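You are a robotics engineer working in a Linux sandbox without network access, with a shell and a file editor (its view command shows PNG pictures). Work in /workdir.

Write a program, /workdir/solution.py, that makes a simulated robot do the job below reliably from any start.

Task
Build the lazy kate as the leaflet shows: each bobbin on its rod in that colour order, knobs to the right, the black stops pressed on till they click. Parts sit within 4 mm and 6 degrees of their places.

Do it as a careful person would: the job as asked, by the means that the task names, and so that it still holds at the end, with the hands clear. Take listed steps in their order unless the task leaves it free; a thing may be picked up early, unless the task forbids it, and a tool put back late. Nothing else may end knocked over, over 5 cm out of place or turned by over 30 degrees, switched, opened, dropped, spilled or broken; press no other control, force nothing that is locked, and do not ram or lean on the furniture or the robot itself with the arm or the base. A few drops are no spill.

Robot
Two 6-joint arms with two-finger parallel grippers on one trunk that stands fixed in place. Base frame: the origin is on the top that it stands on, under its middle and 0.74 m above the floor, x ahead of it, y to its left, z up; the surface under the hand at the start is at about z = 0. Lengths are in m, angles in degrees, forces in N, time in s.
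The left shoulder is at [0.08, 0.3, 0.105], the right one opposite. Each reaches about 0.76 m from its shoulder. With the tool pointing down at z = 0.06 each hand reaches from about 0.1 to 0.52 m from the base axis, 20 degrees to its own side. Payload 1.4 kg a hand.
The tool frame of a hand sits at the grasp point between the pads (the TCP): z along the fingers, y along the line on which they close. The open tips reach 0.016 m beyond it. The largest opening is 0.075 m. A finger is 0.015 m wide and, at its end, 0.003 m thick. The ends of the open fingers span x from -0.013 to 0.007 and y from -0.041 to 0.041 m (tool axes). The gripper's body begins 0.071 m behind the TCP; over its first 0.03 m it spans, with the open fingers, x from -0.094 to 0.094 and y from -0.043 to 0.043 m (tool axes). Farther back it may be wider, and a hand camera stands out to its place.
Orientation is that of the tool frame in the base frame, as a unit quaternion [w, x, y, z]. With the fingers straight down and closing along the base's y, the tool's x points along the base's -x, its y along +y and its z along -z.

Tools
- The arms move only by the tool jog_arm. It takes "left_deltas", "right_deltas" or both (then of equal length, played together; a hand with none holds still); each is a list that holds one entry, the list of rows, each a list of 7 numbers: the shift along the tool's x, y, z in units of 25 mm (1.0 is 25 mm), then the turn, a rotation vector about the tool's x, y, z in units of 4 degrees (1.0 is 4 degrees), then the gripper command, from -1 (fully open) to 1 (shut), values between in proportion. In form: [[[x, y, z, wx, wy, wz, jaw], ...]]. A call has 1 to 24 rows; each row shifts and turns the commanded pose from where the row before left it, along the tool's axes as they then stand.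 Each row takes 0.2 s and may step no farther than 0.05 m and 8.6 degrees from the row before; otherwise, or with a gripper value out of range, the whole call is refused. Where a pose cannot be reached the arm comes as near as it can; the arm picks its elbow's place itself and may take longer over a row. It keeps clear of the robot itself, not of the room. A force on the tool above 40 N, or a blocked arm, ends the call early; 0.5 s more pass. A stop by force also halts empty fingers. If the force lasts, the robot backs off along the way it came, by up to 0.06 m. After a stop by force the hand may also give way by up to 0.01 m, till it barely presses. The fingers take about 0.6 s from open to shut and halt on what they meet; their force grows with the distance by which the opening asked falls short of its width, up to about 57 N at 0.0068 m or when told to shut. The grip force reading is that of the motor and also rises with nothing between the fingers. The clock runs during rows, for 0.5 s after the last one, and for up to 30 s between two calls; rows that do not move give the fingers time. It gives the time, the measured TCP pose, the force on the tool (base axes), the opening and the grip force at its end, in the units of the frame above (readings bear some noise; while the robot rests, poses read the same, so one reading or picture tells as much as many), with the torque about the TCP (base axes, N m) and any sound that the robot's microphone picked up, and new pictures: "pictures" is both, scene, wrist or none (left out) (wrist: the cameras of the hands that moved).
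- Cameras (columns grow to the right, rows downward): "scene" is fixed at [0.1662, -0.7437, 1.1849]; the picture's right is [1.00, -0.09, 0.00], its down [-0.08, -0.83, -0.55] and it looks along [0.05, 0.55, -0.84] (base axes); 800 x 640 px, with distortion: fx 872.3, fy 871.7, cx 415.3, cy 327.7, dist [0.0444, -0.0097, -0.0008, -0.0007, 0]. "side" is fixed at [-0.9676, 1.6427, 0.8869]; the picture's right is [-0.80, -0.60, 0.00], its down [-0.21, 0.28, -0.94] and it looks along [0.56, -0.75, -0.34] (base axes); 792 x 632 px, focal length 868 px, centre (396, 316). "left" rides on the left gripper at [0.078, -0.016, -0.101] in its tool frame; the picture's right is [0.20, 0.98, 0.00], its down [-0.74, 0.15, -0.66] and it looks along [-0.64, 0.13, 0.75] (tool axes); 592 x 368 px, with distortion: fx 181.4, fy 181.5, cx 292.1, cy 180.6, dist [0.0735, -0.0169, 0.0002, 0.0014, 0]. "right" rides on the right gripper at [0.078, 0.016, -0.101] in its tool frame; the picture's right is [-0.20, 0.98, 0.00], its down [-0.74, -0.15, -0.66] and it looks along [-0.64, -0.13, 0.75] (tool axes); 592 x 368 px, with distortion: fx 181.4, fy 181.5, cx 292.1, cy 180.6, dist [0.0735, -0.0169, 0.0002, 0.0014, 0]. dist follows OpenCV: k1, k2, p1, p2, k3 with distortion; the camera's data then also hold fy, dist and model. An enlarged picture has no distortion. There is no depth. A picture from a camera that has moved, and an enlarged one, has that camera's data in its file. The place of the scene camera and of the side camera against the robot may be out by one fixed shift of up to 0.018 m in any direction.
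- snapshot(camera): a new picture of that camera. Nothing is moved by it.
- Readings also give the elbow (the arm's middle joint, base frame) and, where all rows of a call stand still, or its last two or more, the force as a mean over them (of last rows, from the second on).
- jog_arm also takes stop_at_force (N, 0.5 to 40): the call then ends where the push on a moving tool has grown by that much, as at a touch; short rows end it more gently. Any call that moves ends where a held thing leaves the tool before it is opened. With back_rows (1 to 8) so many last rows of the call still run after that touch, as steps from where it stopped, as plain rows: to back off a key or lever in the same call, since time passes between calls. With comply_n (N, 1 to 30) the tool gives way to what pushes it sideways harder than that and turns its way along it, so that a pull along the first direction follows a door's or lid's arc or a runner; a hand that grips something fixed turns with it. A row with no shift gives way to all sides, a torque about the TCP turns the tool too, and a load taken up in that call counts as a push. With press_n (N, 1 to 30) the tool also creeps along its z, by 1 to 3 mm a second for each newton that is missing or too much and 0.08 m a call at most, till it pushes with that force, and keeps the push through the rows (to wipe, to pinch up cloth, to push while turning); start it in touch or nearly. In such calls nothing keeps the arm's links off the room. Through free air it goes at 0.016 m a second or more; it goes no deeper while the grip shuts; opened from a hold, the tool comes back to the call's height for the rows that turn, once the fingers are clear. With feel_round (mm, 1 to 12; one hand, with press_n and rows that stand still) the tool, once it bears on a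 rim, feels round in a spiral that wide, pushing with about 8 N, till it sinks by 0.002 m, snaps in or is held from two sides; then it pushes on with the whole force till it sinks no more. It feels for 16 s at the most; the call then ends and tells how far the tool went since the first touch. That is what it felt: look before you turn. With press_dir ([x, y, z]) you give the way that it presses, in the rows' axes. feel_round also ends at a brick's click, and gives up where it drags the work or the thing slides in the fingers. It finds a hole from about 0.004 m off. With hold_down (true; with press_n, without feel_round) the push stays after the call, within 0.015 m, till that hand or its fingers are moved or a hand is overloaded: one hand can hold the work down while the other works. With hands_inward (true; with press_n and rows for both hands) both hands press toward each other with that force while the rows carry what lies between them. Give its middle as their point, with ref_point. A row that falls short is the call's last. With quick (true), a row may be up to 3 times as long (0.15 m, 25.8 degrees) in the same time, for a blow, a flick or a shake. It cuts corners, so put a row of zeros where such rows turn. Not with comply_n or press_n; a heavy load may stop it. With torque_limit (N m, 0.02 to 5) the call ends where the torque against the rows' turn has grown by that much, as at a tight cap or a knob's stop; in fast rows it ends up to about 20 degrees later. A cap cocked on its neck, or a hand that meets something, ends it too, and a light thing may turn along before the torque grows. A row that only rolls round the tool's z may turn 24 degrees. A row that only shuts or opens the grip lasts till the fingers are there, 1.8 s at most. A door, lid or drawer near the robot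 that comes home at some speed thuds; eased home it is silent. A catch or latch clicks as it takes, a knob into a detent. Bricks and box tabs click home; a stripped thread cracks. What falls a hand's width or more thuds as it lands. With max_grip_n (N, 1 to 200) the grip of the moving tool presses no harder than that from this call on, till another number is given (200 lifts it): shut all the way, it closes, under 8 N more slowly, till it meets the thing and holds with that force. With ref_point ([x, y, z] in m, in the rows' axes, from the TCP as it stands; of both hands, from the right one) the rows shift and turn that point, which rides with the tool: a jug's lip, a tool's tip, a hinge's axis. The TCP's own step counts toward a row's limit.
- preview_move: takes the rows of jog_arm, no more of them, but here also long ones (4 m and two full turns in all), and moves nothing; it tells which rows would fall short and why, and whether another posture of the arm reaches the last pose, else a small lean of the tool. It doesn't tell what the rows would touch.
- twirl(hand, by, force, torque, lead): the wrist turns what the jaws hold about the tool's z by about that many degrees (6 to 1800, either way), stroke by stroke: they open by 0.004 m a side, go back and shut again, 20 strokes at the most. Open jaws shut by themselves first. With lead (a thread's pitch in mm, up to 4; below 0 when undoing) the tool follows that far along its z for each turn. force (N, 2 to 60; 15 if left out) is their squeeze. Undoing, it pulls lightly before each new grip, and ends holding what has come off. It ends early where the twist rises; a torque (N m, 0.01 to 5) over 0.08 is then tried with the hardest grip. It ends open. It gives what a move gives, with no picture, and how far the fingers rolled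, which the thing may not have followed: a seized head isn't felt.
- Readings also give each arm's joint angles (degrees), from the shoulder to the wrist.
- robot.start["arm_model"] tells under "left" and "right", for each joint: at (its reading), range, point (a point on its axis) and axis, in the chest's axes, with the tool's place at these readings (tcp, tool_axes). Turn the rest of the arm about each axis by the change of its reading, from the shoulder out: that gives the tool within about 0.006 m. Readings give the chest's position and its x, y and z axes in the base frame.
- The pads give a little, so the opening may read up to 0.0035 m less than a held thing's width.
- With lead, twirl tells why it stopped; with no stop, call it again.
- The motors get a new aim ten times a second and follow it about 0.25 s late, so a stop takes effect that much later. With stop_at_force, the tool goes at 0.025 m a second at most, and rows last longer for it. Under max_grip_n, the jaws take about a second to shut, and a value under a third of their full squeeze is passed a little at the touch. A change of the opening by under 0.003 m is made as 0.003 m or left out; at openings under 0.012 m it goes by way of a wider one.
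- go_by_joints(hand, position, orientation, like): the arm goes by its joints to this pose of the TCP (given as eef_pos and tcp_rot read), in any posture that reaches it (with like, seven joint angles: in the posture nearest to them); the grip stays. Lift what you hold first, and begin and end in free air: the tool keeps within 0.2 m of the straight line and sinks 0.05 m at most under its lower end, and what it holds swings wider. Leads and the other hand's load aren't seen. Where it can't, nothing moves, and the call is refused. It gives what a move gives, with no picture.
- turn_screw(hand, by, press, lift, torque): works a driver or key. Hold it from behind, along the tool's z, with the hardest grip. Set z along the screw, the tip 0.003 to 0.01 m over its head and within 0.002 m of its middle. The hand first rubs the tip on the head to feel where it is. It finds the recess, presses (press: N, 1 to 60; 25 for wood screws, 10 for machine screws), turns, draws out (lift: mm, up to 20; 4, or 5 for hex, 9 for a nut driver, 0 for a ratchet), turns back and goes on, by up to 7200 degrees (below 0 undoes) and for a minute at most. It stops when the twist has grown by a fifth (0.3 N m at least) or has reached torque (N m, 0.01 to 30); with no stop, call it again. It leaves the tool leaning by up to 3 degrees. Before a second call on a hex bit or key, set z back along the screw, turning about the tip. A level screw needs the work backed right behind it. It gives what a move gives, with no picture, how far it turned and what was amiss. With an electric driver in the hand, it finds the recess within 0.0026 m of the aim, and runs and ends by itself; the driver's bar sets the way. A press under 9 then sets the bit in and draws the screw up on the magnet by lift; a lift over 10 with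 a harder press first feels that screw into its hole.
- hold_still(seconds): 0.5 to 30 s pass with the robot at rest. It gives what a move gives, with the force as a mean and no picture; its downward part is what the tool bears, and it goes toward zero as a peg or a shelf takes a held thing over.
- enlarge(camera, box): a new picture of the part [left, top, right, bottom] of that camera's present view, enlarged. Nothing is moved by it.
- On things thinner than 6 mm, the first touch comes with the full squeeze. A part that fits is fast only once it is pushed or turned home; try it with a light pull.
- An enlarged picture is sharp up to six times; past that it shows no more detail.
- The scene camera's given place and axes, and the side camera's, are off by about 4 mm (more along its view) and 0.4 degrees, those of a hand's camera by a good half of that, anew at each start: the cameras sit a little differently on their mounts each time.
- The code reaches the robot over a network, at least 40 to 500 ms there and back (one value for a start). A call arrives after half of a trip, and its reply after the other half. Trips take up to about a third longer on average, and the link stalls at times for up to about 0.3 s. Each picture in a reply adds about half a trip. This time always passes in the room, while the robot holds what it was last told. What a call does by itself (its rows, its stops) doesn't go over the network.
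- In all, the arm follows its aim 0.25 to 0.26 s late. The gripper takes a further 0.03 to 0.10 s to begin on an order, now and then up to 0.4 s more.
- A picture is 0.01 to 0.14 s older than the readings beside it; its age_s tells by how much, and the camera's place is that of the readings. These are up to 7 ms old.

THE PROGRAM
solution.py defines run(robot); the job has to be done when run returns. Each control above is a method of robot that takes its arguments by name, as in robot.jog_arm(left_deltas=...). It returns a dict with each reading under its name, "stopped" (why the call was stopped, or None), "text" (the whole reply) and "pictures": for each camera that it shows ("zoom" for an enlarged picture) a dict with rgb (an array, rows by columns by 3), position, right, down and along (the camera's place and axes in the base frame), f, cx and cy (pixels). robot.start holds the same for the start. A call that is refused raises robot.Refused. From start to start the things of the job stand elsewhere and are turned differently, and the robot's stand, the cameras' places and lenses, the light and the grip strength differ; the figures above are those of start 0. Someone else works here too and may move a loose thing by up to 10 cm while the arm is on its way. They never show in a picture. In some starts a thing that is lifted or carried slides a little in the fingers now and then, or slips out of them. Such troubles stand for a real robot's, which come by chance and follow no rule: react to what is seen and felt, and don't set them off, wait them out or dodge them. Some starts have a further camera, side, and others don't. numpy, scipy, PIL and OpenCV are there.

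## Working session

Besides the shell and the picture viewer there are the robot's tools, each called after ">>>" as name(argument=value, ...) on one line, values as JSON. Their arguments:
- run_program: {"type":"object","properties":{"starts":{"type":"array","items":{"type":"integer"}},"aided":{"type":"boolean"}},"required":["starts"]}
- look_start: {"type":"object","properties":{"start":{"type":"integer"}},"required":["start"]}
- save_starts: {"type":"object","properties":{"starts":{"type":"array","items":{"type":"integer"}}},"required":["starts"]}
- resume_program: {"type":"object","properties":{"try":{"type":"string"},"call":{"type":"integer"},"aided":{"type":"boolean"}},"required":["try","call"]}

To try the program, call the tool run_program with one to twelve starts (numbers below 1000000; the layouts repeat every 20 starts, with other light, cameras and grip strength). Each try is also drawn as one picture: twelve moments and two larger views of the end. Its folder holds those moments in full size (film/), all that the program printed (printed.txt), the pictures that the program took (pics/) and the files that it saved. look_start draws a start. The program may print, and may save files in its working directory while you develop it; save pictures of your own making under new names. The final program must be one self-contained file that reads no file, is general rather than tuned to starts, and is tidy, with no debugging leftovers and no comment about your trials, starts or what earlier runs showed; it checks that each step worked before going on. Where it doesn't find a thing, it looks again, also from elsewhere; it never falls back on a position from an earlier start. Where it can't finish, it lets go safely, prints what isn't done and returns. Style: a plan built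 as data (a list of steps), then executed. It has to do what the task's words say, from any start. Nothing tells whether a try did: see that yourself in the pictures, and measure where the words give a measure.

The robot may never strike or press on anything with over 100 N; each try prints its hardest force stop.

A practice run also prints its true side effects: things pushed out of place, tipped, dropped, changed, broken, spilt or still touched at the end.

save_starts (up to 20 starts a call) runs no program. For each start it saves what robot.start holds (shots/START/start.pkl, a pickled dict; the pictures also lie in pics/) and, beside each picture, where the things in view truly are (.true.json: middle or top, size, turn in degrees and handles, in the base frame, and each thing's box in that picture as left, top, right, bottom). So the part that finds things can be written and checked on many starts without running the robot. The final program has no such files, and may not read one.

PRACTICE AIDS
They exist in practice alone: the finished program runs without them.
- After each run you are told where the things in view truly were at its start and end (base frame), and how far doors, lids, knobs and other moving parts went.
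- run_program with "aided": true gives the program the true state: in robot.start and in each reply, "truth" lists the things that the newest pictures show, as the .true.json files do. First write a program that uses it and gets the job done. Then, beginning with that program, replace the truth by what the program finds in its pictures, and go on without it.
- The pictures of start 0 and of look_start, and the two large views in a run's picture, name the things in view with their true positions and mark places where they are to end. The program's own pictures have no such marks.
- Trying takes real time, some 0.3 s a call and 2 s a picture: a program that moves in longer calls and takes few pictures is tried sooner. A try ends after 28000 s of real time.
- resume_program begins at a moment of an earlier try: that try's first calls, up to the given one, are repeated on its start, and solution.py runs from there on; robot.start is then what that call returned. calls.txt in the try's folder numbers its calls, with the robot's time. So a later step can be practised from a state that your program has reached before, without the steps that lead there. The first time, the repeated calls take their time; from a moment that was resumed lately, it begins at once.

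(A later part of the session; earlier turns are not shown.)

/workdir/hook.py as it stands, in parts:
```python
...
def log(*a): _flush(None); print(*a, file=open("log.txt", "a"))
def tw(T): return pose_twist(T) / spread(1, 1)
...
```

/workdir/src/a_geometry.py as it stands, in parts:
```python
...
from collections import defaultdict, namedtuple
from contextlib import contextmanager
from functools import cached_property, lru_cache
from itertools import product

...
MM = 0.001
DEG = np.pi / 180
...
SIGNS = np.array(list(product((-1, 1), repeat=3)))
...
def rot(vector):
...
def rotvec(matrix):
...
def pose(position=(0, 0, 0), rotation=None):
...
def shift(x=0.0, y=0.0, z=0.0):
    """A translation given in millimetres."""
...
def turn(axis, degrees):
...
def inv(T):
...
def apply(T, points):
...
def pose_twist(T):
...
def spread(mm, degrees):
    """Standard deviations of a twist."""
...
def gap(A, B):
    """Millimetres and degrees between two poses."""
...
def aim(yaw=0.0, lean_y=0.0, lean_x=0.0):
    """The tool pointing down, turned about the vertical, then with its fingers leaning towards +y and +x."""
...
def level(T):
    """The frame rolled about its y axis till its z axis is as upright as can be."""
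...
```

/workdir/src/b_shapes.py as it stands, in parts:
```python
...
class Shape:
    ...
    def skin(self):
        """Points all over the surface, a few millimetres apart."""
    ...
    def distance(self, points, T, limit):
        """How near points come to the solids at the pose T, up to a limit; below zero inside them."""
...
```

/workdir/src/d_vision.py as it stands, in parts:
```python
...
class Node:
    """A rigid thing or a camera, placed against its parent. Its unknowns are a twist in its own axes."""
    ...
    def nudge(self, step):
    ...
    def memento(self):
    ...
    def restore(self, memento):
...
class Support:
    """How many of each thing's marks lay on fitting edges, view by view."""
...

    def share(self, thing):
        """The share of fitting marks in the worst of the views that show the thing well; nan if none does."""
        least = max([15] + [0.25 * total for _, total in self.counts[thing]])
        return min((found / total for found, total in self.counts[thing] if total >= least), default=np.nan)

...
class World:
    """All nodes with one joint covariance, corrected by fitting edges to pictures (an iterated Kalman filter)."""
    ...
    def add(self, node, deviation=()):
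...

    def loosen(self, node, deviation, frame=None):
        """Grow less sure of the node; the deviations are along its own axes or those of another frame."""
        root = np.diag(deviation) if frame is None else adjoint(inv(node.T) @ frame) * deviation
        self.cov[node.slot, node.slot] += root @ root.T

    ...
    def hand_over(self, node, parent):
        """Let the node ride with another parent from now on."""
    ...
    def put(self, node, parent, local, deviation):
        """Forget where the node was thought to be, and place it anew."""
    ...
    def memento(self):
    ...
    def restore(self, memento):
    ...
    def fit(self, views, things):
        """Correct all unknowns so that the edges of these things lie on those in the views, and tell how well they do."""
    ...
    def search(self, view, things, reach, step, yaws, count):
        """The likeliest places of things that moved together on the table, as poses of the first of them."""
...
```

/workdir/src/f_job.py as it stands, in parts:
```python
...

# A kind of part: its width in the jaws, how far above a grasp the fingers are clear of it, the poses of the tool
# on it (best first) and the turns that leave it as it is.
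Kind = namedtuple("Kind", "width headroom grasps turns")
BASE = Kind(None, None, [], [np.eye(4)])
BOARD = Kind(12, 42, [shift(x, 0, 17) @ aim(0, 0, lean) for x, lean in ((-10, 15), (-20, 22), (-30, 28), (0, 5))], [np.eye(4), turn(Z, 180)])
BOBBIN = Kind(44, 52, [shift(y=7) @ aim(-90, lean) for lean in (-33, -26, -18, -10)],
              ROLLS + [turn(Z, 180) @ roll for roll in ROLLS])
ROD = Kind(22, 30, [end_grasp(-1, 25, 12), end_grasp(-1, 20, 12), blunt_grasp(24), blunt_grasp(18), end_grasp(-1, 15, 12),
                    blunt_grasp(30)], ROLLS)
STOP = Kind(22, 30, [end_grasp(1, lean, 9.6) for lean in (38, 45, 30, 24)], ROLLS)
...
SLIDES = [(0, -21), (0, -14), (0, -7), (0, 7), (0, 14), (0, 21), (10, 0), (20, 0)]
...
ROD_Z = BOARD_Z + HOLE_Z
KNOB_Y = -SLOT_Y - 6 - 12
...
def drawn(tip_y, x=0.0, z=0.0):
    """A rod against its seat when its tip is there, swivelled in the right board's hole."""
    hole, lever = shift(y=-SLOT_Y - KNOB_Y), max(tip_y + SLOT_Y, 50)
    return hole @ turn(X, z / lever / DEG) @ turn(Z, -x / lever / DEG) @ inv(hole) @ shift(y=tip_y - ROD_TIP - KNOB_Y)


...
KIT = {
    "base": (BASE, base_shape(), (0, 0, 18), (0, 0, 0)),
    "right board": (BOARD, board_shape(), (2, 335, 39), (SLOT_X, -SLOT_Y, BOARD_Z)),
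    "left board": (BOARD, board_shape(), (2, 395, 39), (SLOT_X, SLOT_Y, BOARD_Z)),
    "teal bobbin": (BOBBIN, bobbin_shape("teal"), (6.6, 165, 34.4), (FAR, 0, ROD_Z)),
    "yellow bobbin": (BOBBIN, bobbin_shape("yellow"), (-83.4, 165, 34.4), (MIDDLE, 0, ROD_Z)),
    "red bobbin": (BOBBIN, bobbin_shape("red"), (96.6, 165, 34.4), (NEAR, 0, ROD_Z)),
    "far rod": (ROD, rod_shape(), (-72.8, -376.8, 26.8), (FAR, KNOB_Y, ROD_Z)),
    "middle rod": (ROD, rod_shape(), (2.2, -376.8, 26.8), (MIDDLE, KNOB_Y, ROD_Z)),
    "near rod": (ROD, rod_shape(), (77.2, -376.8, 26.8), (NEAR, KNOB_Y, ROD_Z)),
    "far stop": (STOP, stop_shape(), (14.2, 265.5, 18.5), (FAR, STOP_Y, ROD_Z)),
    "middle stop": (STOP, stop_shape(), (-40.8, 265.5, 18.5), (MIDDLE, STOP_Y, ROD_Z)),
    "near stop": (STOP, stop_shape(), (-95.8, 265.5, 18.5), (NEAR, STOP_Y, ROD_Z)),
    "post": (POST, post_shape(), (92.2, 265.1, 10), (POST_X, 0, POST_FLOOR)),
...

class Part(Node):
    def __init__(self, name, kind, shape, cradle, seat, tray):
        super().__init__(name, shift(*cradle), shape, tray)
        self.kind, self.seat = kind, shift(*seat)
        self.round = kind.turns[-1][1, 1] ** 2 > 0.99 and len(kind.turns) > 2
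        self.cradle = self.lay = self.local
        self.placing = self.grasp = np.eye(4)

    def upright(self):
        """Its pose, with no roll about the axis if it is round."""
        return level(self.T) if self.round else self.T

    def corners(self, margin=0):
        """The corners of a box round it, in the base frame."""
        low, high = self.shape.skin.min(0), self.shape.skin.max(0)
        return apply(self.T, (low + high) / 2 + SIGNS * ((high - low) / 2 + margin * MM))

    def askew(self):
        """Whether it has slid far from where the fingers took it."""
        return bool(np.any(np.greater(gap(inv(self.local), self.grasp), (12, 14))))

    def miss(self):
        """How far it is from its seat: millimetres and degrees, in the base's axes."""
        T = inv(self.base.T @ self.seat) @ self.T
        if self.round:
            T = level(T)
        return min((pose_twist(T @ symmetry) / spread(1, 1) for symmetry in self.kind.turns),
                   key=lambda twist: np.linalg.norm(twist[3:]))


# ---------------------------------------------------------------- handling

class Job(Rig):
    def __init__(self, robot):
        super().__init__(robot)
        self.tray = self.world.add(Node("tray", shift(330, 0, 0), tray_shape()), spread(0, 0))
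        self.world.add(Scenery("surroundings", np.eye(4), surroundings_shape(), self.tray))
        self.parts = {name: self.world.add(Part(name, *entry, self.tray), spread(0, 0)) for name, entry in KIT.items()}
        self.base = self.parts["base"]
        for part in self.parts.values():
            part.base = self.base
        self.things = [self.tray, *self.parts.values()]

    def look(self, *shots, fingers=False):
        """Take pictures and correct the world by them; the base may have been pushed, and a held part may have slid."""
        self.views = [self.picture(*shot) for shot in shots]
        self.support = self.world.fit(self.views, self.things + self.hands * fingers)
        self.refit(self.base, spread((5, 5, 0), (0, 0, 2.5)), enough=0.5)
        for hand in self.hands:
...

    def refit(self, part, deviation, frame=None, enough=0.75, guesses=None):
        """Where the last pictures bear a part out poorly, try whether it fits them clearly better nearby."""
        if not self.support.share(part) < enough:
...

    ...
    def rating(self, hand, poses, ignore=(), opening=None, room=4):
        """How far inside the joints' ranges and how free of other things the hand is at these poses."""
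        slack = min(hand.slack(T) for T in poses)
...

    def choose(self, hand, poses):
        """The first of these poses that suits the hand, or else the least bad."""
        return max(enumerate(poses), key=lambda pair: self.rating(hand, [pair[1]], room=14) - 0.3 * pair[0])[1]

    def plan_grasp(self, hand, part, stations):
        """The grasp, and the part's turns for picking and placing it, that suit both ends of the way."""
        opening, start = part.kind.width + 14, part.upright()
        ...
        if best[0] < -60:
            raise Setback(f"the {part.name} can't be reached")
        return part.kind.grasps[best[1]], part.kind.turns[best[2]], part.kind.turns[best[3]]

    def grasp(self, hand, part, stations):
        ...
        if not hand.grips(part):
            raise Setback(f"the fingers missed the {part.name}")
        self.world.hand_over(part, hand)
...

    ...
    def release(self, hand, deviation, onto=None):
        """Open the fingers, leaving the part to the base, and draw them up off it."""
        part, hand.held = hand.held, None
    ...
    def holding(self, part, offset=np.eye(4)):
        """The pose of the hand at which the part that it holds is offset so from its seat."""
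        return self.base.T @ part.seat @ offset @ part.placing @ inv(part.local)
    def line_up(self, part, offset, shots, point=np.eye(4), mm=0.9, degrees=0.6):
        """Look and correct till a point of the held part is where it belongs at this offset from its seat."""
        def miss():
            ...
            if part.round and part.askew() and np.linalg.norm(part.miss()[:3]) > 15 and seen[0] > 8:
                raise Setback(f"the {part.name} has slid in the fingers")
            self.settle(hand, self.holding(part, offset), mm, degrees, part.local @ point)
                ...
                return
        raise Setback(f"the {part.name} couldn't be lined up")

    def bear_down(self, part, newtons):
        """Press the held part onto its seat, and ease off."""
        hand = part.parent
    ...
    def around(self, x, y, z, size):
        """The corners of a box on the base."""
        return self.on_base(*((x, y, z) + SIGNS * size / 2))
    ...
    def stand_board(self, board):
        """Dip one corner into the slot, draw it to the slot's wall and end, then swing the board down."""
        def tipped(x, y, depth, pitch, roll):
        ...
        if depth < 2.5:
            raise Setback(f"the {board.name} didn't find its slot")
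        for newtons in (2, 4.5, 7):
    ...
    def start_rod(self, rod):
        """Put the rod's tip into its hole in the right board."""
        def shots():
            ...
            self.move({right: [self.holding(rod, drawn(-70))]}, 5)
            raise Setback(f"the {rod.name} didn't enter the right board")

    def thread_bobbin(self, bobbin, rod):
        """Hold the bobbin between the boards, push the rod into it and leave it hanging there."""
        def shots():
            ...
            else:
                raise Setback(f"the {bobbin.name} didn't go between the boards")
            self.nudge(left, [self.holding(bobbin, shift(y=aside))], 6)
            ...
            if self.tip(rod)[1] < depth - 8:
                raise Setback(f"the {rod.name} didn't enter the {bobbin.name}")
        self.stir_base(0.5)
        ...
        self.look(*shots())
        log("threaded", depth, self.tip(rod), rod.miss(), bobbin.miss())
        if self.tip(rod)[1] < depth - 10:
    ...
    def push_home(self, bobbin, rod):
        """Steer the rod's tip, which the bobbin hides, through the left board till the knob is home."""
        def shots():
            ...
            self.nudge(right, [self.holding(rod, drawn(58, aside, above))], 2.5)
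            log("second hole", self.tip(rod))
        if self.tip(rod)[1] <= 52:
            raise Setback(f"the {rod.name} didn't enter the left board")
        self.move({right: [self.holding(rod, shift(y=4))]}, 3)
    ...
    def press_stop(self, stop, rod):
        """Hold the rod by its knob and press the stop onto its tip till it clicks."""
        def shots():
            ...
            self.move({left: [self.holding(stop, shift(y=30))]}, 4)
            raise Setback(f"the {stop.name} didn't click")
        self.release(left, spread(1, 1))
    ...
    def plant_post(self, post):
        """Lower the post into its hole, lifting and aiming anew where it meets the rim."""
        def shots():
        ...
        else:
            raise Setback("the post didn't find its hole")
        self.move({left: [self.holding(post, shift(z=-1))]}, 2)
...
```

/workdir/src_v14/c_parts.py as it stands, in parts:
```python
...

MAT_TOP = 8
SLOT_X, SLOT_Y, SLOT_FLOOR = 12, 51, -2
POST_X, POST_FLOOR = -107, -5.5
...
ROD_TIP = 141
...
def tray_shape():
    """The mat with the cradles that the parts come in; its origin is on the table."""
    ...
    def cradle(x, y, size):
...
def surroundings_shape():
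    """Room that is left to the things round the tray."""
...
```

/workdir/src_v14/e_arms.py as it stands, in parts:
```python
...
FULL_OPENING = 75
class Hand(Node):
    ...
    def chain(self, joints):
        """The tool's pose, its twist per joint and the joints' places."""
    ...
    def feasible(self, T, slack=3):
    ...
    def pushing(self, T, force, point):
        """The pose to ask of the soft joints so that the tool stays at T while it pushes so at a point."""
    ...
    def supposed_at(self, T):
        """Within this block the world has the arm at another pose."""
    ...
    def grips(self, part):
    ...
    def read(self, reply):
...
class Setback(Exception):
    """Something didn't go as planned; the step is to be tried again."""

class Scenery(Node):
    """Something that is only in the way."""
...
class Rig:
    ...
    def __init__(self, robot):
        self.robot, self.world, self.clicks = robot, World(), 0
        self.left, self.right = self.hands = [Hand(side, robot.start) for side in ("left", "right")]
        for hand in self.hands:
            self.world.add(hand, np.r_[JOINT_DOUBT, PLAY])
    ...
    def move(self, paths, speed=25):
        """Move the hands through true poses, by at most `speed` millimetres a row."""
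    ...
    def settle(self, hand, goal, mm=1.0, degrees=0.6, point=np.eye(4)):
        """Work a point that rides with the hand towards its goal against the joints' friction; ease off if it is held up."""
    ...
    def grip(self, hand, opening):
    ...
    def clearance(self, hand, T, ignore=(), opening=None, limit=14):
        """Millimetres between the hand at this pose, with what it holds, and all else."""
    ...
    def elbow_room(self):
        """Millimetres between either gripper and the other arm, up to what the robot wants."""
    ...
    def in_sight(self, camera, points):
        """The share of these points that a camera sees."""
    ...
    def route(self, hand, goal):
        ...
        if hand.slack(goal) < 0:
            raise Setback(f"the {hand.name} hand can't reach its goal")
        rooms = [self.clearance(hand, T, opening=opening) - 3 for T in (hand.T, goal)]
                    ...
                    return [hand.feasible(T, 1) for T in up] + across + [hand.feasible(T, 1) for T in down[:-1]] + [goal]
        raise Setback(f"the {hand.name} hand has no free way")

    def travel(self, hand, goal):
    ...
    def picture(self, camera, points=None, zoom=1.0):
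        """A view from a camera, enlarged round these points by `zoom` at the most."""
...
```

View /workdir/view/s.png

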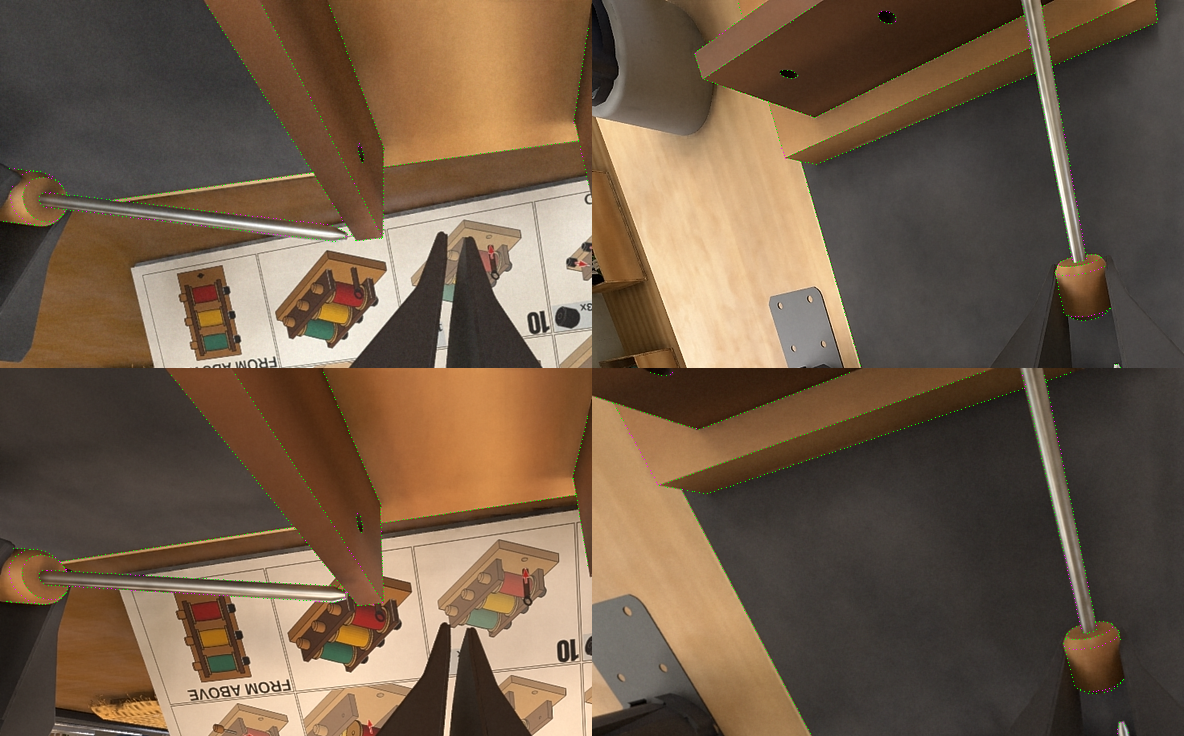

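```bash
cd /workdir && python3 - <<'E'
s=open('src/f_job.py').read()
head=s[:s.index('class Part(Node):')]
open('src/f_kit.py','w').write(head+'''class Part(Node):
    """A part of the kit. `lay` is where it was picked up, `grasp` the tool's pose on it, `placing` its turn in its seat."""

    def __init__(self, name, kind, shape, cradle, seat, tray):
        super().__init__(name, shift(*cradle), shape, tray)
        self.kind, self.seat = kind, shift(*seat)
        self.round = kind in (BOBBIN, ROD, STOP)
        self.cradle = self.lay = self.local
        self.placing = self.grasp = np.eye(4)

    def upright(self):
        """Its pose, with no roll about the axis if it is round."""
        return level(self.T) if self.round else self.T

    def corners(self, margin=0):
        """The corners of a box round it, in the base frame."""
        low, high = self.shape.skin.min(0), self.shape.skin.max(0)
        return apply(self.T, (low + high) / 2 + SIGNS * ((high - low) / 2 + margin * MM))

    def resting(self, floor):
        """Its pose if it came to rest below where it is, on a floor that high above the table."""
        heading = np.arctan2(-self.T[0, 1], self.T[1, 1])
        return pose((*self.T[:2, 3], floor * MM - self.shape.skin[:, 2].min()), rot(Z * heading))

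    def askew(self):
        """Whether it has slid far from where the fingers took it."""
        return bool(np.any(np.greater(gap(inv(self.local), self.grasp), (12, 14))))

    def miss(self):
        """How far it is from its seat: millimetres and degrees, in the base's axes."""
        T = inv(self.base.T @ self.seat) @ self.T
        if self.round:
            T = level(T)
        return min((pose_twist(T @ symmetry) / spread(1, 1) for symmetry in self.kind.turns),
                   key=lambda twist: np.linalg.norm(twist[3:]))

    def tip(self):
        """A rod's tip: millimetres aside of its seat, to the left of the base's middle and above its seat."""
        return (apply(inv(self.base.T) @ self.T, ROD_TIP * MM * Y) - self.seat[:3, 3] * (1, 0, 1)) / MM

    def lodged(self):
        """Whether it is at its seat or, being a rod, in its hole in the right board."""
        if self.kind is not ROD:
            return np.linalg.norm(self.miss()[:3]) < 15
        hole = (inv(self.T) @ self.base.T @ self.seat @ shift(y=-SLOT_Y - KNOB_Y))[:3, 3] / MM
        return np.hypot(hole[0], hole[2]) < 5 and self.tip()[1] > -SLOT_Y - 1.5
''')
import os; os.remove('src/f_job.py')
E
sed -i 's/self.round = kind in (BOBBIN, ROD, STOP)/self.round = any(kind is other for other in (BOBBIN, ROD, STOP))/' src/f_kit.py
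cat > src/g_handling.py <<'E'


# ---------------------------------------------------------------- finding and handling the parts

class Handler(Rig):
    def __init__(self, robot):
        super().__init__(robot)
        self.tray = self.world.add(Node("tray", shift(330, 0, 0), tray_shape()), spread(0, 0))
        self.world.add(Scenery("surroundings", np.eye(4), surroundings_shape(), self.tray))
        self.parts = {name: self.world.add(Part(name, *entry, self.tray), spread(0, 0)) for name, entry in KIT.items()}
        self.base = self.parts["base"]
        for part in self.parts.values():
            part.base = self.base
        self.things = [self.tray, *self.parts.values()]
        self.views, self.support = [], Support()

    def on_base(self, *points):
        return apply(self.base.T, np.array(points) * MM)

    def around(self, x, y, z, size):
        """The corners of a box on the base."""
        return self.on_base(*((x, y, z) + SIGNS * size / 2))

    def stir_base(self, mm):
        self.world.loosen(self.base, spread((mm, mm, 0), (0, 0, mm / 2)))

    def look(self, *shots, fingers=False):
        """Take pictures and correct the world by them; the base may have been pushed, and a held part may have slid."""
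        self.views = [self.picture(*shot) for shot in shots]
        self.support = self.world.fit(self.views, self.things + self.hands * fingers)
        self.refit(self.base, spread((5, 5, 0), (0, 0, 2.5)), enough=0.5)
        for hand in self.hands:
            if hand.held:
                part, slide = hand.held, spread((5, 0.3, 5), (0.5, 4, 0.5))
                self.refit(part, slide, hand.T)
                self.refit(part, slide, hand.T, 0.55, [shift(z=-drop) @ hand.T @ turn(Y, swing) @ part.local
                                                       for drop, swing in SLIDES])

    def refit(self, part, deviation, frame=None, enough=0.75, guesses=None):
        """Where the last pictures bear a part out poorly, try whether it fits them clearly better nearby."""
        if not self.support.share(part) < enough:
            return False
        best = kept = self.world.memento()
        needed = self.support.score(part, 0.3) + 3
        for guess in guesses or [part.T]:
            part.local = inv(part.parent.T) @ guess
            self.world.loosen(part, deviation, frame)
            support = self.world.fit(self.views, [part])
            if support.score(part) > needed and support.share(part) > 0.4:
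                log("REFIT", part.name, self.support.counts[part], support.counts[part], tw(inv(kept[0][self.world.nodes.index(part)]) @ part.local))
                best, needed, self.support.counts[part] = self.world.memento(), support.score(part), support.counts[part]
            self.world.restore(kept)
        self.world.restore(best)
        return best is not kept

    def check(self, *parts, mm=3.2, degrees=4):
        """Make sure, by the last pictures, that these parts are in their seats."""
        for part in parts:
            self.refit(part, spread(4, 3))
            miss = np.abs(part.miss())
            log("check", part.name, part.miss(), self.support.counts[part])
            if np.any(miss[:3] > mm) or miss[3:].max() > degrees or self.support.share(part, max) < 0.25:
                raise Setback(f"the {part.name} isn't seen in its place")

    def rating(self, hand, poses, ignore=(), opening=None, room=4):
        """How far inside the joints' ranges and how free of other things the hand is at these poses."""
        slack = min(hand.slack(T) for T in poses)
        if slack < 2:
            return slack - 100
        free = min(self.clearance(hand, T, ignore, opening, room) for T in poses)
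        return min(slack, 12) + 6 * (free - room)

    def choose(self, hand, poses):
        """The first of these poses that suits the hand, or else the least bad."""
        return max(enumerate(poses), key=lambda pair: self.rating(hand, [pair[1]], room=14) - 0.3 * pair[0])[1]

    def watch_from(self, hand, places, points, work):
        """Send the free hand to the place, of these on the base, that best shows the points while the other is at `work`."""
        def merit(rank):
            with hand.supposed_at(poses[rank]):
                view = 25 * self.in_sight(hand.camera, points) + self.elbow_room()
            return self.rating(hand, [poses[rank]], room=12) + view - 0.3 * rank

        hand.asked_opening = 5
        poses = [hand.feasible(self.base.T @ place, 5) for place in places]
        with (self.left if hand is self.right else self.right).supposed_at(work):
            best = max(range(len(poses)), key=merit)
        if np.any(np.greater(gap(hand.T, poses[best]), (8, 4))):
            self.travel(hand, poses[best])

    def lookouts(self, hand, middle):
        """Views of the place round a point: the scene camera's, then the hand's from either side above it."""
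        yield self.picture(self.scene, middle, 2)
        for aside in (70, -70):
            with suppress(Unreachable):
                self.travel(hand, self.choose(hand, [pose((*middle[:2], 0)) @ shift(-lean * 2, aside, 135) @ aim(0, 0, lean)
                                                     for lean in (15, 25, 5, 35)]))
            yield self.picture(hand.camera)

    def whereabouts(self, hand, part):
        """Suppose the part, in turn, where it was last known and at the free places where pictures show its like."""
        yield
        parent, last = part.parent, part.T
        starts = [part.resting(floor) for floor in (MAT_TOP, MAT_TOP + 20)]
        starts.append(pose((*last[:2, 3], part.cradle[2, 3]), starts[0][:3, :3]))
        yaws = np.arange(0, 360 if part.kind in (ROD, STOP) else 180, 6 if part.kind in (ROD, BOARD) else 15)
        for view in self.lookouts(hand, last[:3, 3]):
            found = []
            for start in starts:
                part.local = inv(part.parent.T) @ start
                found += self.world.only(self.tray, part).search(view, [part], 150, 3, yaws, 12)
            places = []
            for _, T in sorted(found, key=lambda pair: -pair[0]):
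                if len(places) < 2 and self.fits_in(part, T) and all(gap(T, other)[0] > 15 for other in places):
                    places.append(T)
            log("search", part.name, view.camera.name, [(T[:3, 3] / MM, np.arctan2(-T[0, 1], T[1, 1]) / DEG) for T in places])
            for T in places:
                self.world.put(part, self.tray, inv(self.tray.T) @ T, spread((4, 4, 2), (2, 0.1, 4)))
                yield
            self.world.put(part, parent, inv(parent.T) @ last, spread(3, 3))

    def fits_in(self, part, T):
        """Whether the part at this pose would rest on something and not lie inside anything."""
        points = apply(T, part.shape.skin)
        room = min(thing.shape.distance(points, thing.T, 5 * MM) for thing in self.things if thing is not part)
        return abs(room) < 2.7 * MM

    def plan_grasp(self, hand, part, stations):
        """The grasp, and the part's turns for picking and placing it, that suit both ends of the way."""
        opening, start = part.kind.width + 14, part.upright()
        ignore = [part, *self.hands, self.left.links, self.right.links]
        ends = [[self.base.T @ part.seat @ station for station in stations], [start, start @ shift(z=part.kind.headroom)]]
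        best = (-np.inf,)
        for order, grasp in enumerate(part.kind.grasps):
            choice = []
            for frames, room in zip(ends, (2, 3)):
                top = (-np.inf,)
                for rank, symmetry in enumerate(part.kind.turns):
                    cost = np.linalg.norm(rotvec(symmetry)) / (20 * DEG)
                    if top[0] < 12 - cost:
                        poses = [frame @ symmetry @ grasp for frame in frames]
                        top = max(top, (self.rating(hand, poses, ignore, opening, room) - cost, rank))
                choice.append(top)
            score = choice[0][0] + choice[1][0] - order
            best = max(best, (score, order, choice[1][1], choice[0][1]))
            if score > 22 - order:
                break
        if best[0] < -60:
            raise Unreachable(f"the {part.name} can't be reached")
        return part.kind.grasps[best[1]], part.kind.turns[best[2]], part.kind.turns[best[3]]

    def approach(self, hand, part, stations):
        """Bring the open fingers above the part, and tell whether it shows there."""
        part.grasp, picking, part.placing = self.plan_grasp(hand, part, stations)
        hand.asked_opening = part.kind.width + 14
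        self.travel(hand, part.upright() @ picking @ shift(z=part.kind.headroom) @ part.grasp)
        self.world.loosen(part, spread((1, 1, 0.3), (0.3, 0.1, 1)))
        self.look((hand.camera,), (hand.camera, part.corners(6), 4))
        self.refit(part, spread((6, 6, 0.5), (0.5, 0.1, 6)))
        part.local = inv(part.parent.T) @ part.upright() @ picking
        log("approach", part.name, self.support.counts[part])
        return not self.support.share(part, max) < 0.45

    def grasp(self, hand, part, stations):
        """Find the part and shut the fingers on it."""
        for _ in self.whereabouts(hand, part):
            with suppress(Unreachable):
                if self.approach(hand, part, stations):
                    break
        else:
            raise Setback(f"the {part.name} isn't to be found within reach")
        part.lay = inv(self.tray.T) @ part.T
        self.move({hand: [part.T @ shift(z=height) @ part.grasp for height in (part.kind.headroom, 8, 1)]}, 8)
        self.settle(hand, part.T @ part.grasp, 1.3, 1)
        self.grip(hand, 0)
        if not hand.grips(part):
            raise Setback(f"the fingers missed the {part.name}")
        self.world.hand_over(part, hand)
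        self.world.loosen(part, spread(0.8, 1.2))
        hand.held = part

    def fetch(self, hand, part, stations):
        """Get the part well into the fingers and off its place; one that has slid far in them is taken anew."""
        if hand.held is part and part.round and part.askew():
            self.put_back(hand)
        if hand.held is part:
            return
        self.grasp(hand, part, stations)
        self.move({hand: [hand.feasible(shift(z=26) @ hand.T, 1)]}, 7)
        self.look((hand.camera, part.corners(12), 3))
        if not part.round and part.askew():
            self.put_back(hand)
            raise Setback(f"the {part.name} slid in the fingers")

    def put_back(self, hand):
        """Set the held part down where it was picked up."""
        part = hand.held
        poses = [self.tray.T @ part.lay @ symmetry @ inv(part.local) for symmetry in part.kind.turns]
        goal = hand.feasible(max(poses, key=lambda T: self.rating(hand, [shift(z=8) @ T, shift(z=30) @ T])
                                 - gap(T, hand.T)[1] / 20), 2)
        if gap(hand.T, goal)[0] > 30:
            self.travel(hand, hand.feasible(shift(z=26) @ goal, 1))
        self.move({hand: [shift(z=1.5) @ goal]}, 4)
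        self.settle(hand, shift(z=1) @ goal, 1.3, 1.5)
        self.release(hand, spread(0, 0))
        self.world.put(part, self.tray, part.lay, spread((1.5, 3, 0.5), (1, 0.1, 2)))

    def release(self, hand, deviation):
        """Open the fingers, leaving the part to the base, and draw them up off it."""
        part, hand.held = hand.held, None
        self.world.hand_over(part, self.base)
        self.world.loosen(part, deviation)
        away = shift(*(part.T[:3, 2] * part.kind.headroom)) @ hand.T
        self.grip(hand, part.kind.width + 12)
        self.move({hand: [hand.feasible(away, 1)]}, 10)

    def holding(self, part, offset=np.eye(4)):
        """The pose of the hand at which the part that it holds is offset so from its seat."""
        return self.base.T @ part.seat @ offset @ part.placing @ inv(part.local)

    def line_up(self, part, offset, shots, point=np.eye(4), mm=0.9, degrees=0.6):
        """Look and correct till a point of the held part is where it belongs at this offset from its seat."""
        def miss():
            return np.array(gap(part.T @ point, self.holding(part, offset) @ part.local @ point))

        hand = part.parent
        for attempt in range(4):
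            self.world.loosen(part, spread(0.15, 0.15))
            self.look(*shots())
            seen = miss()
            if part.round and part.askew() and seen[0] > 8:
                raise Setback(f"the {part.name} has slid in the fingers")
            self.settle(hand, self.holding(part, offset), mm, degrees, part.local @ point)
            log("line up", part.name, seen, miss(), self.support.counts[part])
            if np.all(seen < (4, 2.5)) and np.all(miss() < (1.5 * mm + 0.3 * attempt, 2 * degrees + 0.3 * attempt)):
                return
        raise Setback(f"the {part.name} couldn't be lined up")

    def bear_down(self, part, newtons):
        """Press the held part onto its seat, and ease off."""
        hand = part.parent
        self.move({hand: [hand.pushing(self.holding(part), -newtons * Z, part.T[:3, 3])] * 3}, 4)
        self.move({hand: [hand.T]}, 6)

    def recover(self):
        """After a setback: suppose what has left the fingers where it will have come to rest, and open them."""
        for hand in self.hands:
            part = hand.held
            if part and not hand.grips(part):
                hand.held = None
                log("LOST", part.name, hand.T[:3, 3] / MM, part.lodged())
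                self.world.hand_over(part, self.base)
                self.world.loosen(part, spread(2, 2))
                if not part.lodged():
                    fallen = inv(self.tray.T) @ part.resting(MAT_TOP)
                    self.world.put(part, self.tray, part.lay if gap(fallen, part.lay)[0] < 25 else fallen, spread((3, 3, 1), 2))
                self.grip(hand, part.kind.width + 14)
            elif not part and hand.asked_opening == 0:
                self.grip(hand, min(hand.opening + 14, FULL_OPENING))

    def let_go(self):
        """Leave each held part in its seat, or else where it was picked up."""
        for hand in self.hands:
            with suppress(*self.troubles):
                self.recover()
                if hand.held and not hand.held.lodged():
                    self.put_back(hand)
            with suppress(*self.troubles):
                if hand.held:
                    self.lower(hand)
                    self.release(hand, spread(2, 2))

    def lower(self, hand):
        """Bring the held part straight down till it almost touches what is below it."""
        goal = hand.T
        while not hand.held.lodged() and self.clearance(hand, shift(z=-2) @ goal) > 0.5:
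            goal = shift(z=-2) @ goal
        self.move({hand: [goal]}, 5)
E
cat > src/h_job.py <<'E'


# ---------------------------------------------------------------- the steps

class Job(Handler):
    def find_kit(self):
        """Find the tray in a picture, then learn from close looks at the base how the hands truly lie."""
        guides = [self.tray, self.base] + [part for part in self.parts.values() if part.kind is BOBBIN]
        unknown = self.world.memento()
        for view in chain([self.lenses[self.scene]], self.lookouts(self.left, self.tray.T[:3, 3])):
            for _, T in self.world.search(view, guides, 180, 5, (-8, -4, 0, 4, 8), 1):
                self.world.put(self.tray, None, T, spread((6, 6, 0.3), (0.05, 0.05, 2)))
            for part in self.parts.values():
                self.world.loosen(part, spread((0.7, 0.7, 0.15), (0.05, 0.05, 0.3)))
            support = self.world.fit([view], self.things)
            log("kit", view.camera.name, [support.counts[g] for g in guides])
            if support.share(self.base) > 0.4 and support.share(self.tray) > 0.4:
                break
            self.world.restore(unknown)
        else:
            raise Setback("the kit isn't to be seen")
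        self.look((self.left.camera,), (self.right.camera,))
        for hand, other, y in ((self.right, self.left, 260), (self.left, self.right, -260)):
            hand.asked_opening = 30
            self.travel(other, self.choose(other, [self.base.T @ shift(0, y, 115) @ aim(0, 0, lean) for lean in (10, 20, 30)]))
            self.travel(hand, self.choose(hand, [self.base.T @ shift(0, np.sign(y) * -20, 75) @ aim(0, 0, lean)
                                                 for lean in (0, 10, 20, 30)]))
            self.look((hand.camera,), (other.camera,))
            self.look((hand.camera, hand.T[:3, 3], 1.8), fingers=True)

    def stand_board(self, board):
        """Dip one corner into the slot, draw it to the slot's wall and end, then swing the board down."""
        def tipped(x, y, depth, pitch, roll):
            return shift(x - 100, y, 12 - depth - 31) @ turn(Y, -pitch) @ turn(X, roll) @ shift(100, 0, 31)

        def shots():
            slot = self.around(SLOT_X, slot_y, 38, (220, 0, 75))
            return (left.camera, slot, 1.7), (right.camera, slot, 2.5)

        def look_again():
            self.world.loosen(board, spread(0.5, 1))
            self.stir_base(1)
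            self.look(*shots())

        left, right = self.hands
        hover = tipped(4, -2, -5, 7, -5)
        self.fetch(left, board, [tipped(4, -2, -30, 7, -5), np.eye(4)])
        corner = inv(board.placing) @ shift(-100, 0, -31)
        slot_y = board.seat[1, 3] / MM
        self.watch_from(right, [shift(20, slot_y - away, 95) @ aim(yaw, lean, 15) for away in (180, 205, 230)
                                for yaw, lean in ((50, 15), (35, 10), (20, 0))],
                        self.around(SLOT_X, slot_y - 9, 30, (200, 0, 30)), self.holding(board))
        self.travel(left, self.holding(board, tipped(4, -2, -20, 7, -5)))
        self.stir_base(0.5)
        self.look((left.camera,), (right.camera,))
        self.move({left: [self.holding(board, hover)]}, 5)
        self.line_up(board, hover, shots, corner)
        self.nudge(left, [self.holding(board, tipped(*station)) for station in (
            (4, -2, 3, 7, -5), (4, 2.5, 4, 7, -5), (4, 1, 6, 7, -2), (4, 0, 8, 6, 0))], 1.5)
        look_again()
        dipped = BASE_TOP - (inv(self.base.T) @ board.T @ corner)[2, 3] / MM
        log("dipped", dipped, board.miss())
        if dipped < 2.5:
            raise Setback(f"the {board.name} didn't find its slot")
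        for newtons in (2, 4.5, 7):
            pull, point = -newtons * self.base.T[:3, 0], (board.T @ corner)[:3, 3]
            self.move({left: [left.pushing(self.holding(board, tipped(0, 0, depth, pitch, 0)), share * pull, point)
                              for depth, pitch, share in ((8, 5.5, 1), (8, 0, 1), (15, 0, 0.3))]}, 1.5)
            self.bear_down(board, 12)
            log("swung", newtons, board.miss())
            if board.miss()[2] < 3:
                break
        look_again()
        self.check(board)
        self.release(left, spread(0.3, 0.7))
        self.look(*shots())
        self.check(board)

    def from_right(self):
        """The right hand's shot of the right board."""
        return self.right.camera, self.on_base((-90, -57, 90), (115, -57, 10)), 2.5

    def from_left(self, rod):
        """The left hand's shot of the place where a rod comes out of the left board."""
        return self.left.camera, self.around(rod.seat[0, 3] / MM, 60, 40, (100, 0, 60)), 3

    def start_rod(self, rod):
        """Put the rod's tip into its hole in the right board."""
        def shots():
            return (left.camera, [rod.T[:3, 3], *self.on_base((x, 30, 60))], 2.5), self.from_right()

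        left, right = self.hands
        x = rod.seat[0, 3] / MM
        if right.held is not rod and rod.lodged():
            self.grasp(right, rod, [drawn(-75), np.eye(4)])
        if right.held is rod and rod.tip()[1] > -65 and abs(rod.tip()[2]) < 40:
            self.move({right: [shift(*(-self.base.T[:3, 1] * (rod.tip()[1] + 72))) @ right.T]}, 4)
        if left.held:
            self.put_back(left)
        self.fetch(right, rod, [drawn(-75), np.eye(4)])
        self.watch_from(left, [shift(x - 10, -10, 105) @ aim(yaw, 0, lean) for yaw, lean in ((-20, 25), (-20, 35), (-35, 30), (-20, 15))],
                        self.around(x, -75, 66, (20, 40, 0)), self.holding(rod, drawn(-47)))
        self.travel(right, self.holding(rod, drawn(-75)))
        self.look((left.camera,), (right.camera,))
        self.move({right: [self.holding(rod, drawn(-61))]}, 5)
        self.line_up(rod, drawn(-61), shots, shift(y=ROD_TIP))
        self.nudge(right, [self.holding(rod, drawn(-48))], 2.5)
        self.stir_base(0.5)
        self.world.loosen(rod, spread(0.2, 0.3))
        self.look(*shots())
        log("started", rod.tip(), rod.miss(), self.support.counts[rod])
        if not rod.lodged():
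            raise Setback(f"the {rod.name} didn't enter the right board")

    def thread_bobbin(self, bobbin, rod):
        """Hold the bobbin between the boards, push the rod into it and leave it hanging there."""
        def shots():
            return (left.camera, bobbin.corners(25), 2), self.from_right(), (self.scene, bobbin.corners(40), 6)

        left, right = self.hands
        if left.held is not bobbin and bobbin.lodged() and rod.lodged() and rod.tip()[1] > -25:
            return
        if right.held is not rod or not rod.lodged() or rod.askew():
            self.start_rod(rod)
        if rod.tip()[1] > -46:
            self.move({right: [self.holding(rod, drawn(-49))]}, 3)
            self.settle(right, self.holding(rod, drawn(-49)), 1.5, 1.5)
        self.fetch(left, bobbin, [shift(z=55), np.eye(4)])
        if not bobbin.lodged():
            self.travel(left, self.holding(bobbin, shift(z=55)))
            self.line_up(bobbin, shift(z=52), shots, mm=1.1, degrees=0.8)
            for aside in (0, -3, 3):
                self.nudge(left, [self.holding(bobbin, shift(0, aside, height)) for height in (52, 36)], 4)
                log("between", aside, bobbin.miss())
                if bobbin.miss()[2] < 41:
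                    break
                self.move({left: [self.holding(bobbin, shift(0, aside, 54))]}, 5)
            else:
                raise Setback(f"the {bobbin.name} didn't go between the boards")
            self.nudge(left, [self.holding(bobbin, shift(y=aside))], 6)
        self.line_up(bobbin, np.eye(4), shots, mm=1.3, degrees=0.9)
        last = next((y for y in range(30, -15, -5) if self.clearance(right, self.holding(rod, drawn(y)), self.things) > 12), -15)
        for depth in (-25, last):
            if rod.lodged():
                self.move({right: [self.holding(rod, drawn(depth))]}, 4)
            if rod.tip()[1] < depth - 8:
                raise Setback(f"the {rod.name} didn't enter the {bobbin.name}")
        self.stir_base(0.5)
        self.world.loosen(rod, spread(0.3, 0.5))
        self.look(*shots())
        log("threaded", depth, rod.tip(), rod.miss(), bobbin.miss(), self.support.counts[rod])
        if not rod.lodged() or rod.tip()[1] < depth - 10:
            raise Setback(f"the {rod.name} didn't enter the {bobbin.name}")
        self.check(bobbin, mm=(4, 7, 4))
        self.release(left, spread(1, 1))

    def push_home(self, bobbin, rod):
        """Steer the rod's tip, which the bobbin hides, through the left board till the knob is home."""
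        def shots():
            axis = level(rod.T)
            along = apply(inv(axis), self.on_base((0, 1.5, ROD_Z))[0])[1] / MM
            self.world.put(bobbin, rod, inv(rod.T) @ axis @ shift(0, along, -1.2), spread((0.3, 1.5, 0.15), (0.15, 0, 0.3)))
            camera, points, zoom = self.from_left(rod)
            return (camera, [*points, *self.on_base((x, -57, 70))], zoom), self.from_right()

        def look_again():
            self.stir_base(1)
            self.world.loosen(rod, spread(0.3, 0.5))
            self.look(*shots())

        left, right = self.hands
        x = rod.seat[0, 3] / MM
        if right.held is rod and rod.askew():
            self.release(right, spread(1, 2))
        if right.held is not rod:
            self.grasp(right, rod, [np.eye(4)])
        self.watch_from(left, [shift(x, 125, 85) @ aim(-90, -lean, roll) for lean, roll in ((35, 0), (35, 15), (25, 0), (35, -15))],
                        self.around(x, 60, ROD_Z, (16, 0, 16)), self.holding(rod))
        for aside, above in ((0, 0.4), (0, 2), (1.5, 0.4), (-1.5, 0.4), (0, -1)):
            if rod.tip()[1] > 53:
                break
            self.move({right: [self.holding(rod, drawn(39, aside, above))]}, 4)
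            self.world.loosen(rod, spread(0.3, 0.7))
            self.line_up(rod, drawn(39, aside, above), shots, shift(y=ROD_TIP), 1.1, 1)
            self.nudge(right, [self.holding(rod, drawn(58, aside, above))], 2.5)
            look_again()
            log("second hole", rod.tip(), self.support.counts[rod])
        if rod.tip()[1] <= 53:
            raise Setback(f"the {rod.name} didn't enter the left board")
        self.move({right: [self.holding(rod, shift(y=4))]}, 3)
        look_again()
        self.check(rod, bobbin, mm=4.5)
        self.move({right: [right.T]})
        self.release(right, spread(0.5, 0.7))
        self.world.hand_over(bobbin, self.base)

    def press_stop(self, stop, rod):
        """Hold the rod by its knob and press the stop onto its tip till it clicks."""
        def shots():
            return [self.from_left(rod)]

        def still_to_go():
            self.world.loosen(stop, spread(0.3, 0.7))
            self.stir_base(1)
            self.look(*shots())
            log("on tip", stop.miss(), rod.miss(), self.support.counts[stop])
            return stop.miss()[1] - rod.miss()[1]

        left, right = self.hands
        if not stop.fast:
            if right.held is not rod:
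                self.grasp(right, rod, [np.eye(4)])
                self.stir_base(1)
            if left.held is not stop and stop.lodged():
                self.grasp(left, stop, [np.eye(4)])
            if not stop.lodged():
                self.fetch(left, stop, [shift(y=35), np.eye(4)])
                self.travel(left, self.holding(stop, shift(y=35)))
                self.look((left.camera,), *shots())
                self.move({left: [self.holding(stop, shift(y=18))]}, 5)
                self.line_up(stop, shift(y=18), shots)
            clicks, along = self.clicks, self.base.T[:3, 1]
            self.nudge(left, [self.holding(stop, shift(y=2))], 2)
            if still_to_go() < 10:
                places = {left: self.holding(stop, shift(y=2)), right: self.holding(rod)}
                for newtons in range(8, 29, 4):
                    paths = {hand: [hand.pushing(places[hand], sign * newtons * along, hand.held.T[:3, 3])] * 2
                             for hand, sign in ((left, -1), (right, 1))}
                    if not self.move(paths, 6) or self.clicks > clicks:
                        break
                stop.fast = self.clicks > clicks
                self.move({left: [self.holding(stop)], right: [self.holding(rod)]}, 10)
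            if not stop.fast:
                self.move({left: [self.holding(stop, shift(y=30))]}, 4)
                raise Setback(f"the {stop.name} didn't click")
        for hand in self.hands:
            if hand.held:
                self.release(hand, spread(0.7, 0.7))
        self.stir_base(1.5)
        self.look(*shots(), (right.camera, rod.corners(20), 3))
        self.check(stop, rod, mm=4)

    def plant_post(self, post):
        """Lower the post into its hole, lifting and aiming anew where it meets the rim."""
        def shots():
            return [(hand.camera, self.around(POST_X, 0, 40, (50, 50, 80)), 4) for hand in self.hands]

        left, right = self.hands
        rim = BASE_TOP - POST_FLOOR
        self.fetch(left, post, [shift(z=rim + 18), np.eye(4)])
        self.watch_from(right, [shift(x, -225, 75) @ aim(yaw, 25, lean) for lean in (0, 15) for x, yaw in ((-110, 80), (-100, 60), (-90, 45))],
                        self.around(POST_X, -8, 25, (20, 0, 26)), self.holding(post))
        self.travel(left, self.holding(post, shift(z=rim + 18)))
        self.look((left.camera,), (right.camera,))
        for x, y in ((0, 0), (0, 0), (0, 1), (0, -1), (1, 0), (-1, 0)):
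            self.move({left: [self.holding(post, shift(x, y, rim + 4))]}, 5)
            self.world.loosen(post, spread(0.5, 0.7))
            self.line_up(post, shift(x, y, rim + 2.5), shots, mm=0.7)
            self.nudge(left, [self.holding(post, shift(x, y, rim - 7))], 1.5)
            log("dipped", post.miss())
            if post.miss()[2] < rim - 3.5:
                break
        else:
            raise Setback("the post didn't find its hole")
        self.move({left: [self.holding(post, shift(z=-1))]}, 2)
        self.bear_down(post, 8)
        self.stir_base(1)
        self.world.loosen(post, spread(1, 1))
        self.look(*shots())
        self.check(post)
        self.release(left, spread(0.5, 1))
        self.look(*shots())
        self.check(post)

    def stand_clear(self):
        for hand, side in zip(self.hands, (1, -1)):
            self.travel(hand, self.choose(hand, [self.base.T @ shift(0, side * away, 120) @ aim(0, 0, lean)
                                                 for away in (190, 230) for lean in (10, 20, 30)]))

    def look_over(self):
        """With the hands clear, see that every part is still in its seat."""
        self.stand_clear()
        self.stir_base(1)
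        kate = self.around(0, 0, 40, (250, 170, 100))
        self.look((self.left.camera, kate, 3), (self.right.camera, kate, 3), (self.scene, kate, 5))
        self.check(*self.parts.values(), mm=4.5, degrees=6)

    def carry_out(self, step):
        """Try a step till it works; gives what stood in its way if it never does."""
        for _ in range(ATTEMPTS):
            try:
                self.recover()
                step.action(self, *(self.parts[name] for name in step.parts))
                return None
            except self.troubles as setback:
                trouble = setback
                log("SETBACK", step.label, setback)
                print(f"{step.label}: {setback}")
        return trouble

    def give_up(self):
        self.let_go()
        with suppress(*self.troubles):
            self.stand_clear()


# ---------------------------------------------------------------- the plan

ATTEMPTS = 5
Step = namedtuple("Step", "label action parts")
PLAN = [
    Step("find the kit", Job.find_kit, []),
    Step("stand the right board in its slot", Job.stand_board, ["right board"]),
    Step("stand the left board in its slot", Job.stand_board, ["left board"]),
    Step("start the far rod", Job.start_rod, ["far rod"]),
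    Step("thread the teal bobbin", Job.thread_bobbin, ["teal bobbin", "far rod"]),
    Step("push the far rod home", Job.push_home, ["teal bobbin", "far rod"]),
    Step("start the middle rod", Job.start_rod, ["middle rod"]),
    Step("thread the yellow bobbin", Job.thread_bobbin, ["yellow bobbin", "middle rod"]),
    Step("push the middle rod home", Job.push_home, ["yellow bobbin", "middle rod"]),
    Step("start the near rod", Job.start_rod, ["near rod"]),
    Step("thread the red bobbin", Job.thread_bobbin, ["red bobbin", "near rod"]),
    Step("push the near rod home", Job.push_home, ["red bobbin", "near rod"]),
    Step("press the far stop on", Job.press_stop, ["far stop", "far rod"]),
    Step("press the middle stop on", Job.press_stop, ["middle stop", "middle rod"]),
    Step("press the near stop on", Job.press_stop, ["near stop", "near rod"]),
    Step("plant the guide post", Job.plant_post, ["post"]),
    Step("look the kate over", Job.look_over, []),
]


def run(robot):
    job = Job(robot)
    for number, step in enumerate(PLAN):
        if job.carry_out(step):
            job.give_up()
            print("Not done: " + "; ".join(left.label for left in PLAN[number:]) + ".")
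            return
    print("The lazy kate is built.")
E
python3 - <<'E'
import re
def sub(p,a,b):
    s=open(p).read(); assert a in s,(p,a); open(p,'w').write(s.replace(a,b))
sub('/workdir/src/a_geometry.py','from contextlib import contextmanager','from contextlib import contextmanager, suppress')
sub('/workdir/src/a_geometry.py','from itertools import product','from itertools import chain, product')
sub('/workdir/src/c_parts.py','MAT_TOP = 8\n','MAT_TOP, BASE_TOP = 8, 10\n')
sub('/workdir/src/f_kit.py','''Kind = namedtuple("Kind", "width headroom grasps turns")''','''@dataclass(eq=False)
class Kind:
    """A kind of part: its width in the jaws, how far above a grasp the fingers are clear of it,
    the poses of the tool on it (best first) and the turns that leave it as it is."""
    width: float
    headroom: float
    grasps: list
    turns: list

''')
sub('/workdir/src/f_kit.py','''
# A kind of part: its width in the jaws, how far above a grasp the fingers are clear of it, the poses of the tool
# on it (best first) and the turns that leave it as it is.
''','\n\n')
sub('/workdir/src/f_kit.py','Kind(None, None, [], [np.eye(4)])','Kind(0, 0, [], [np.eye(4)])')
sub('/workdir/src/f_kit.py','self.round = any(kind is other for other in (BOBBIN, ROD, STOP))','self.round, self.fast = kind in (BOBBIN, ROD, STOP), False')
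sub('/workdir/src/a_geometry.py','from functools','from dataclasses import dataclass\nfrom functools')
sub('/workdir/src/e_arms.py','''class Scenery(Node):''','''class Unreachable(Setback):
    """A motion couldn't be planned; nothing has moved."""


class Scenery(Node):''')
sub('/workdir/src/e_arms.py','''raise Setback(f"the {hand.name} hand can't reach''','''raise Unreachable(f"the {hand.name} hand can't reach''')
sub('/workdir/src/e_arms.py','''raise Setback(f"the {hand.name} hand has no free''','''raise Unreachable(f"the {hand.name} hand has no free''')
sub('/workdir/src/e_arms.py','''        self.robot, self.world, self.clicks = robot, World(), 0
''','''        self.robot, self.world, self.clicks = robot, World(), 0
        self.troubles = Setback, robot.Refused, np.linalg.LinAlgError
''')
sub('/workdir/src/d_vision.py','''    def share(self, thing):
        """The share of fitting marks in the worst of the views that show the thing well; nan if none does."""''','''    def share(self, thing, pick=min):
        """The share of fitting marks in the worst (or best) of the views that show the thing well; nan if none does."""''')
sub('/workdir/src/d_vision.py','return min((found / total','return pick((found / total')
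sub('/workdir/src/d_vision.py','''    def loosen(self, node''','''    def only(self, *nodes):
        """A world to search in that holds nothing but these nodes."""
        bare = World()
        bare.nodes = list(nodes)
        return bare

    def loosen(self, node''')
E
```

```text
(no output)
```

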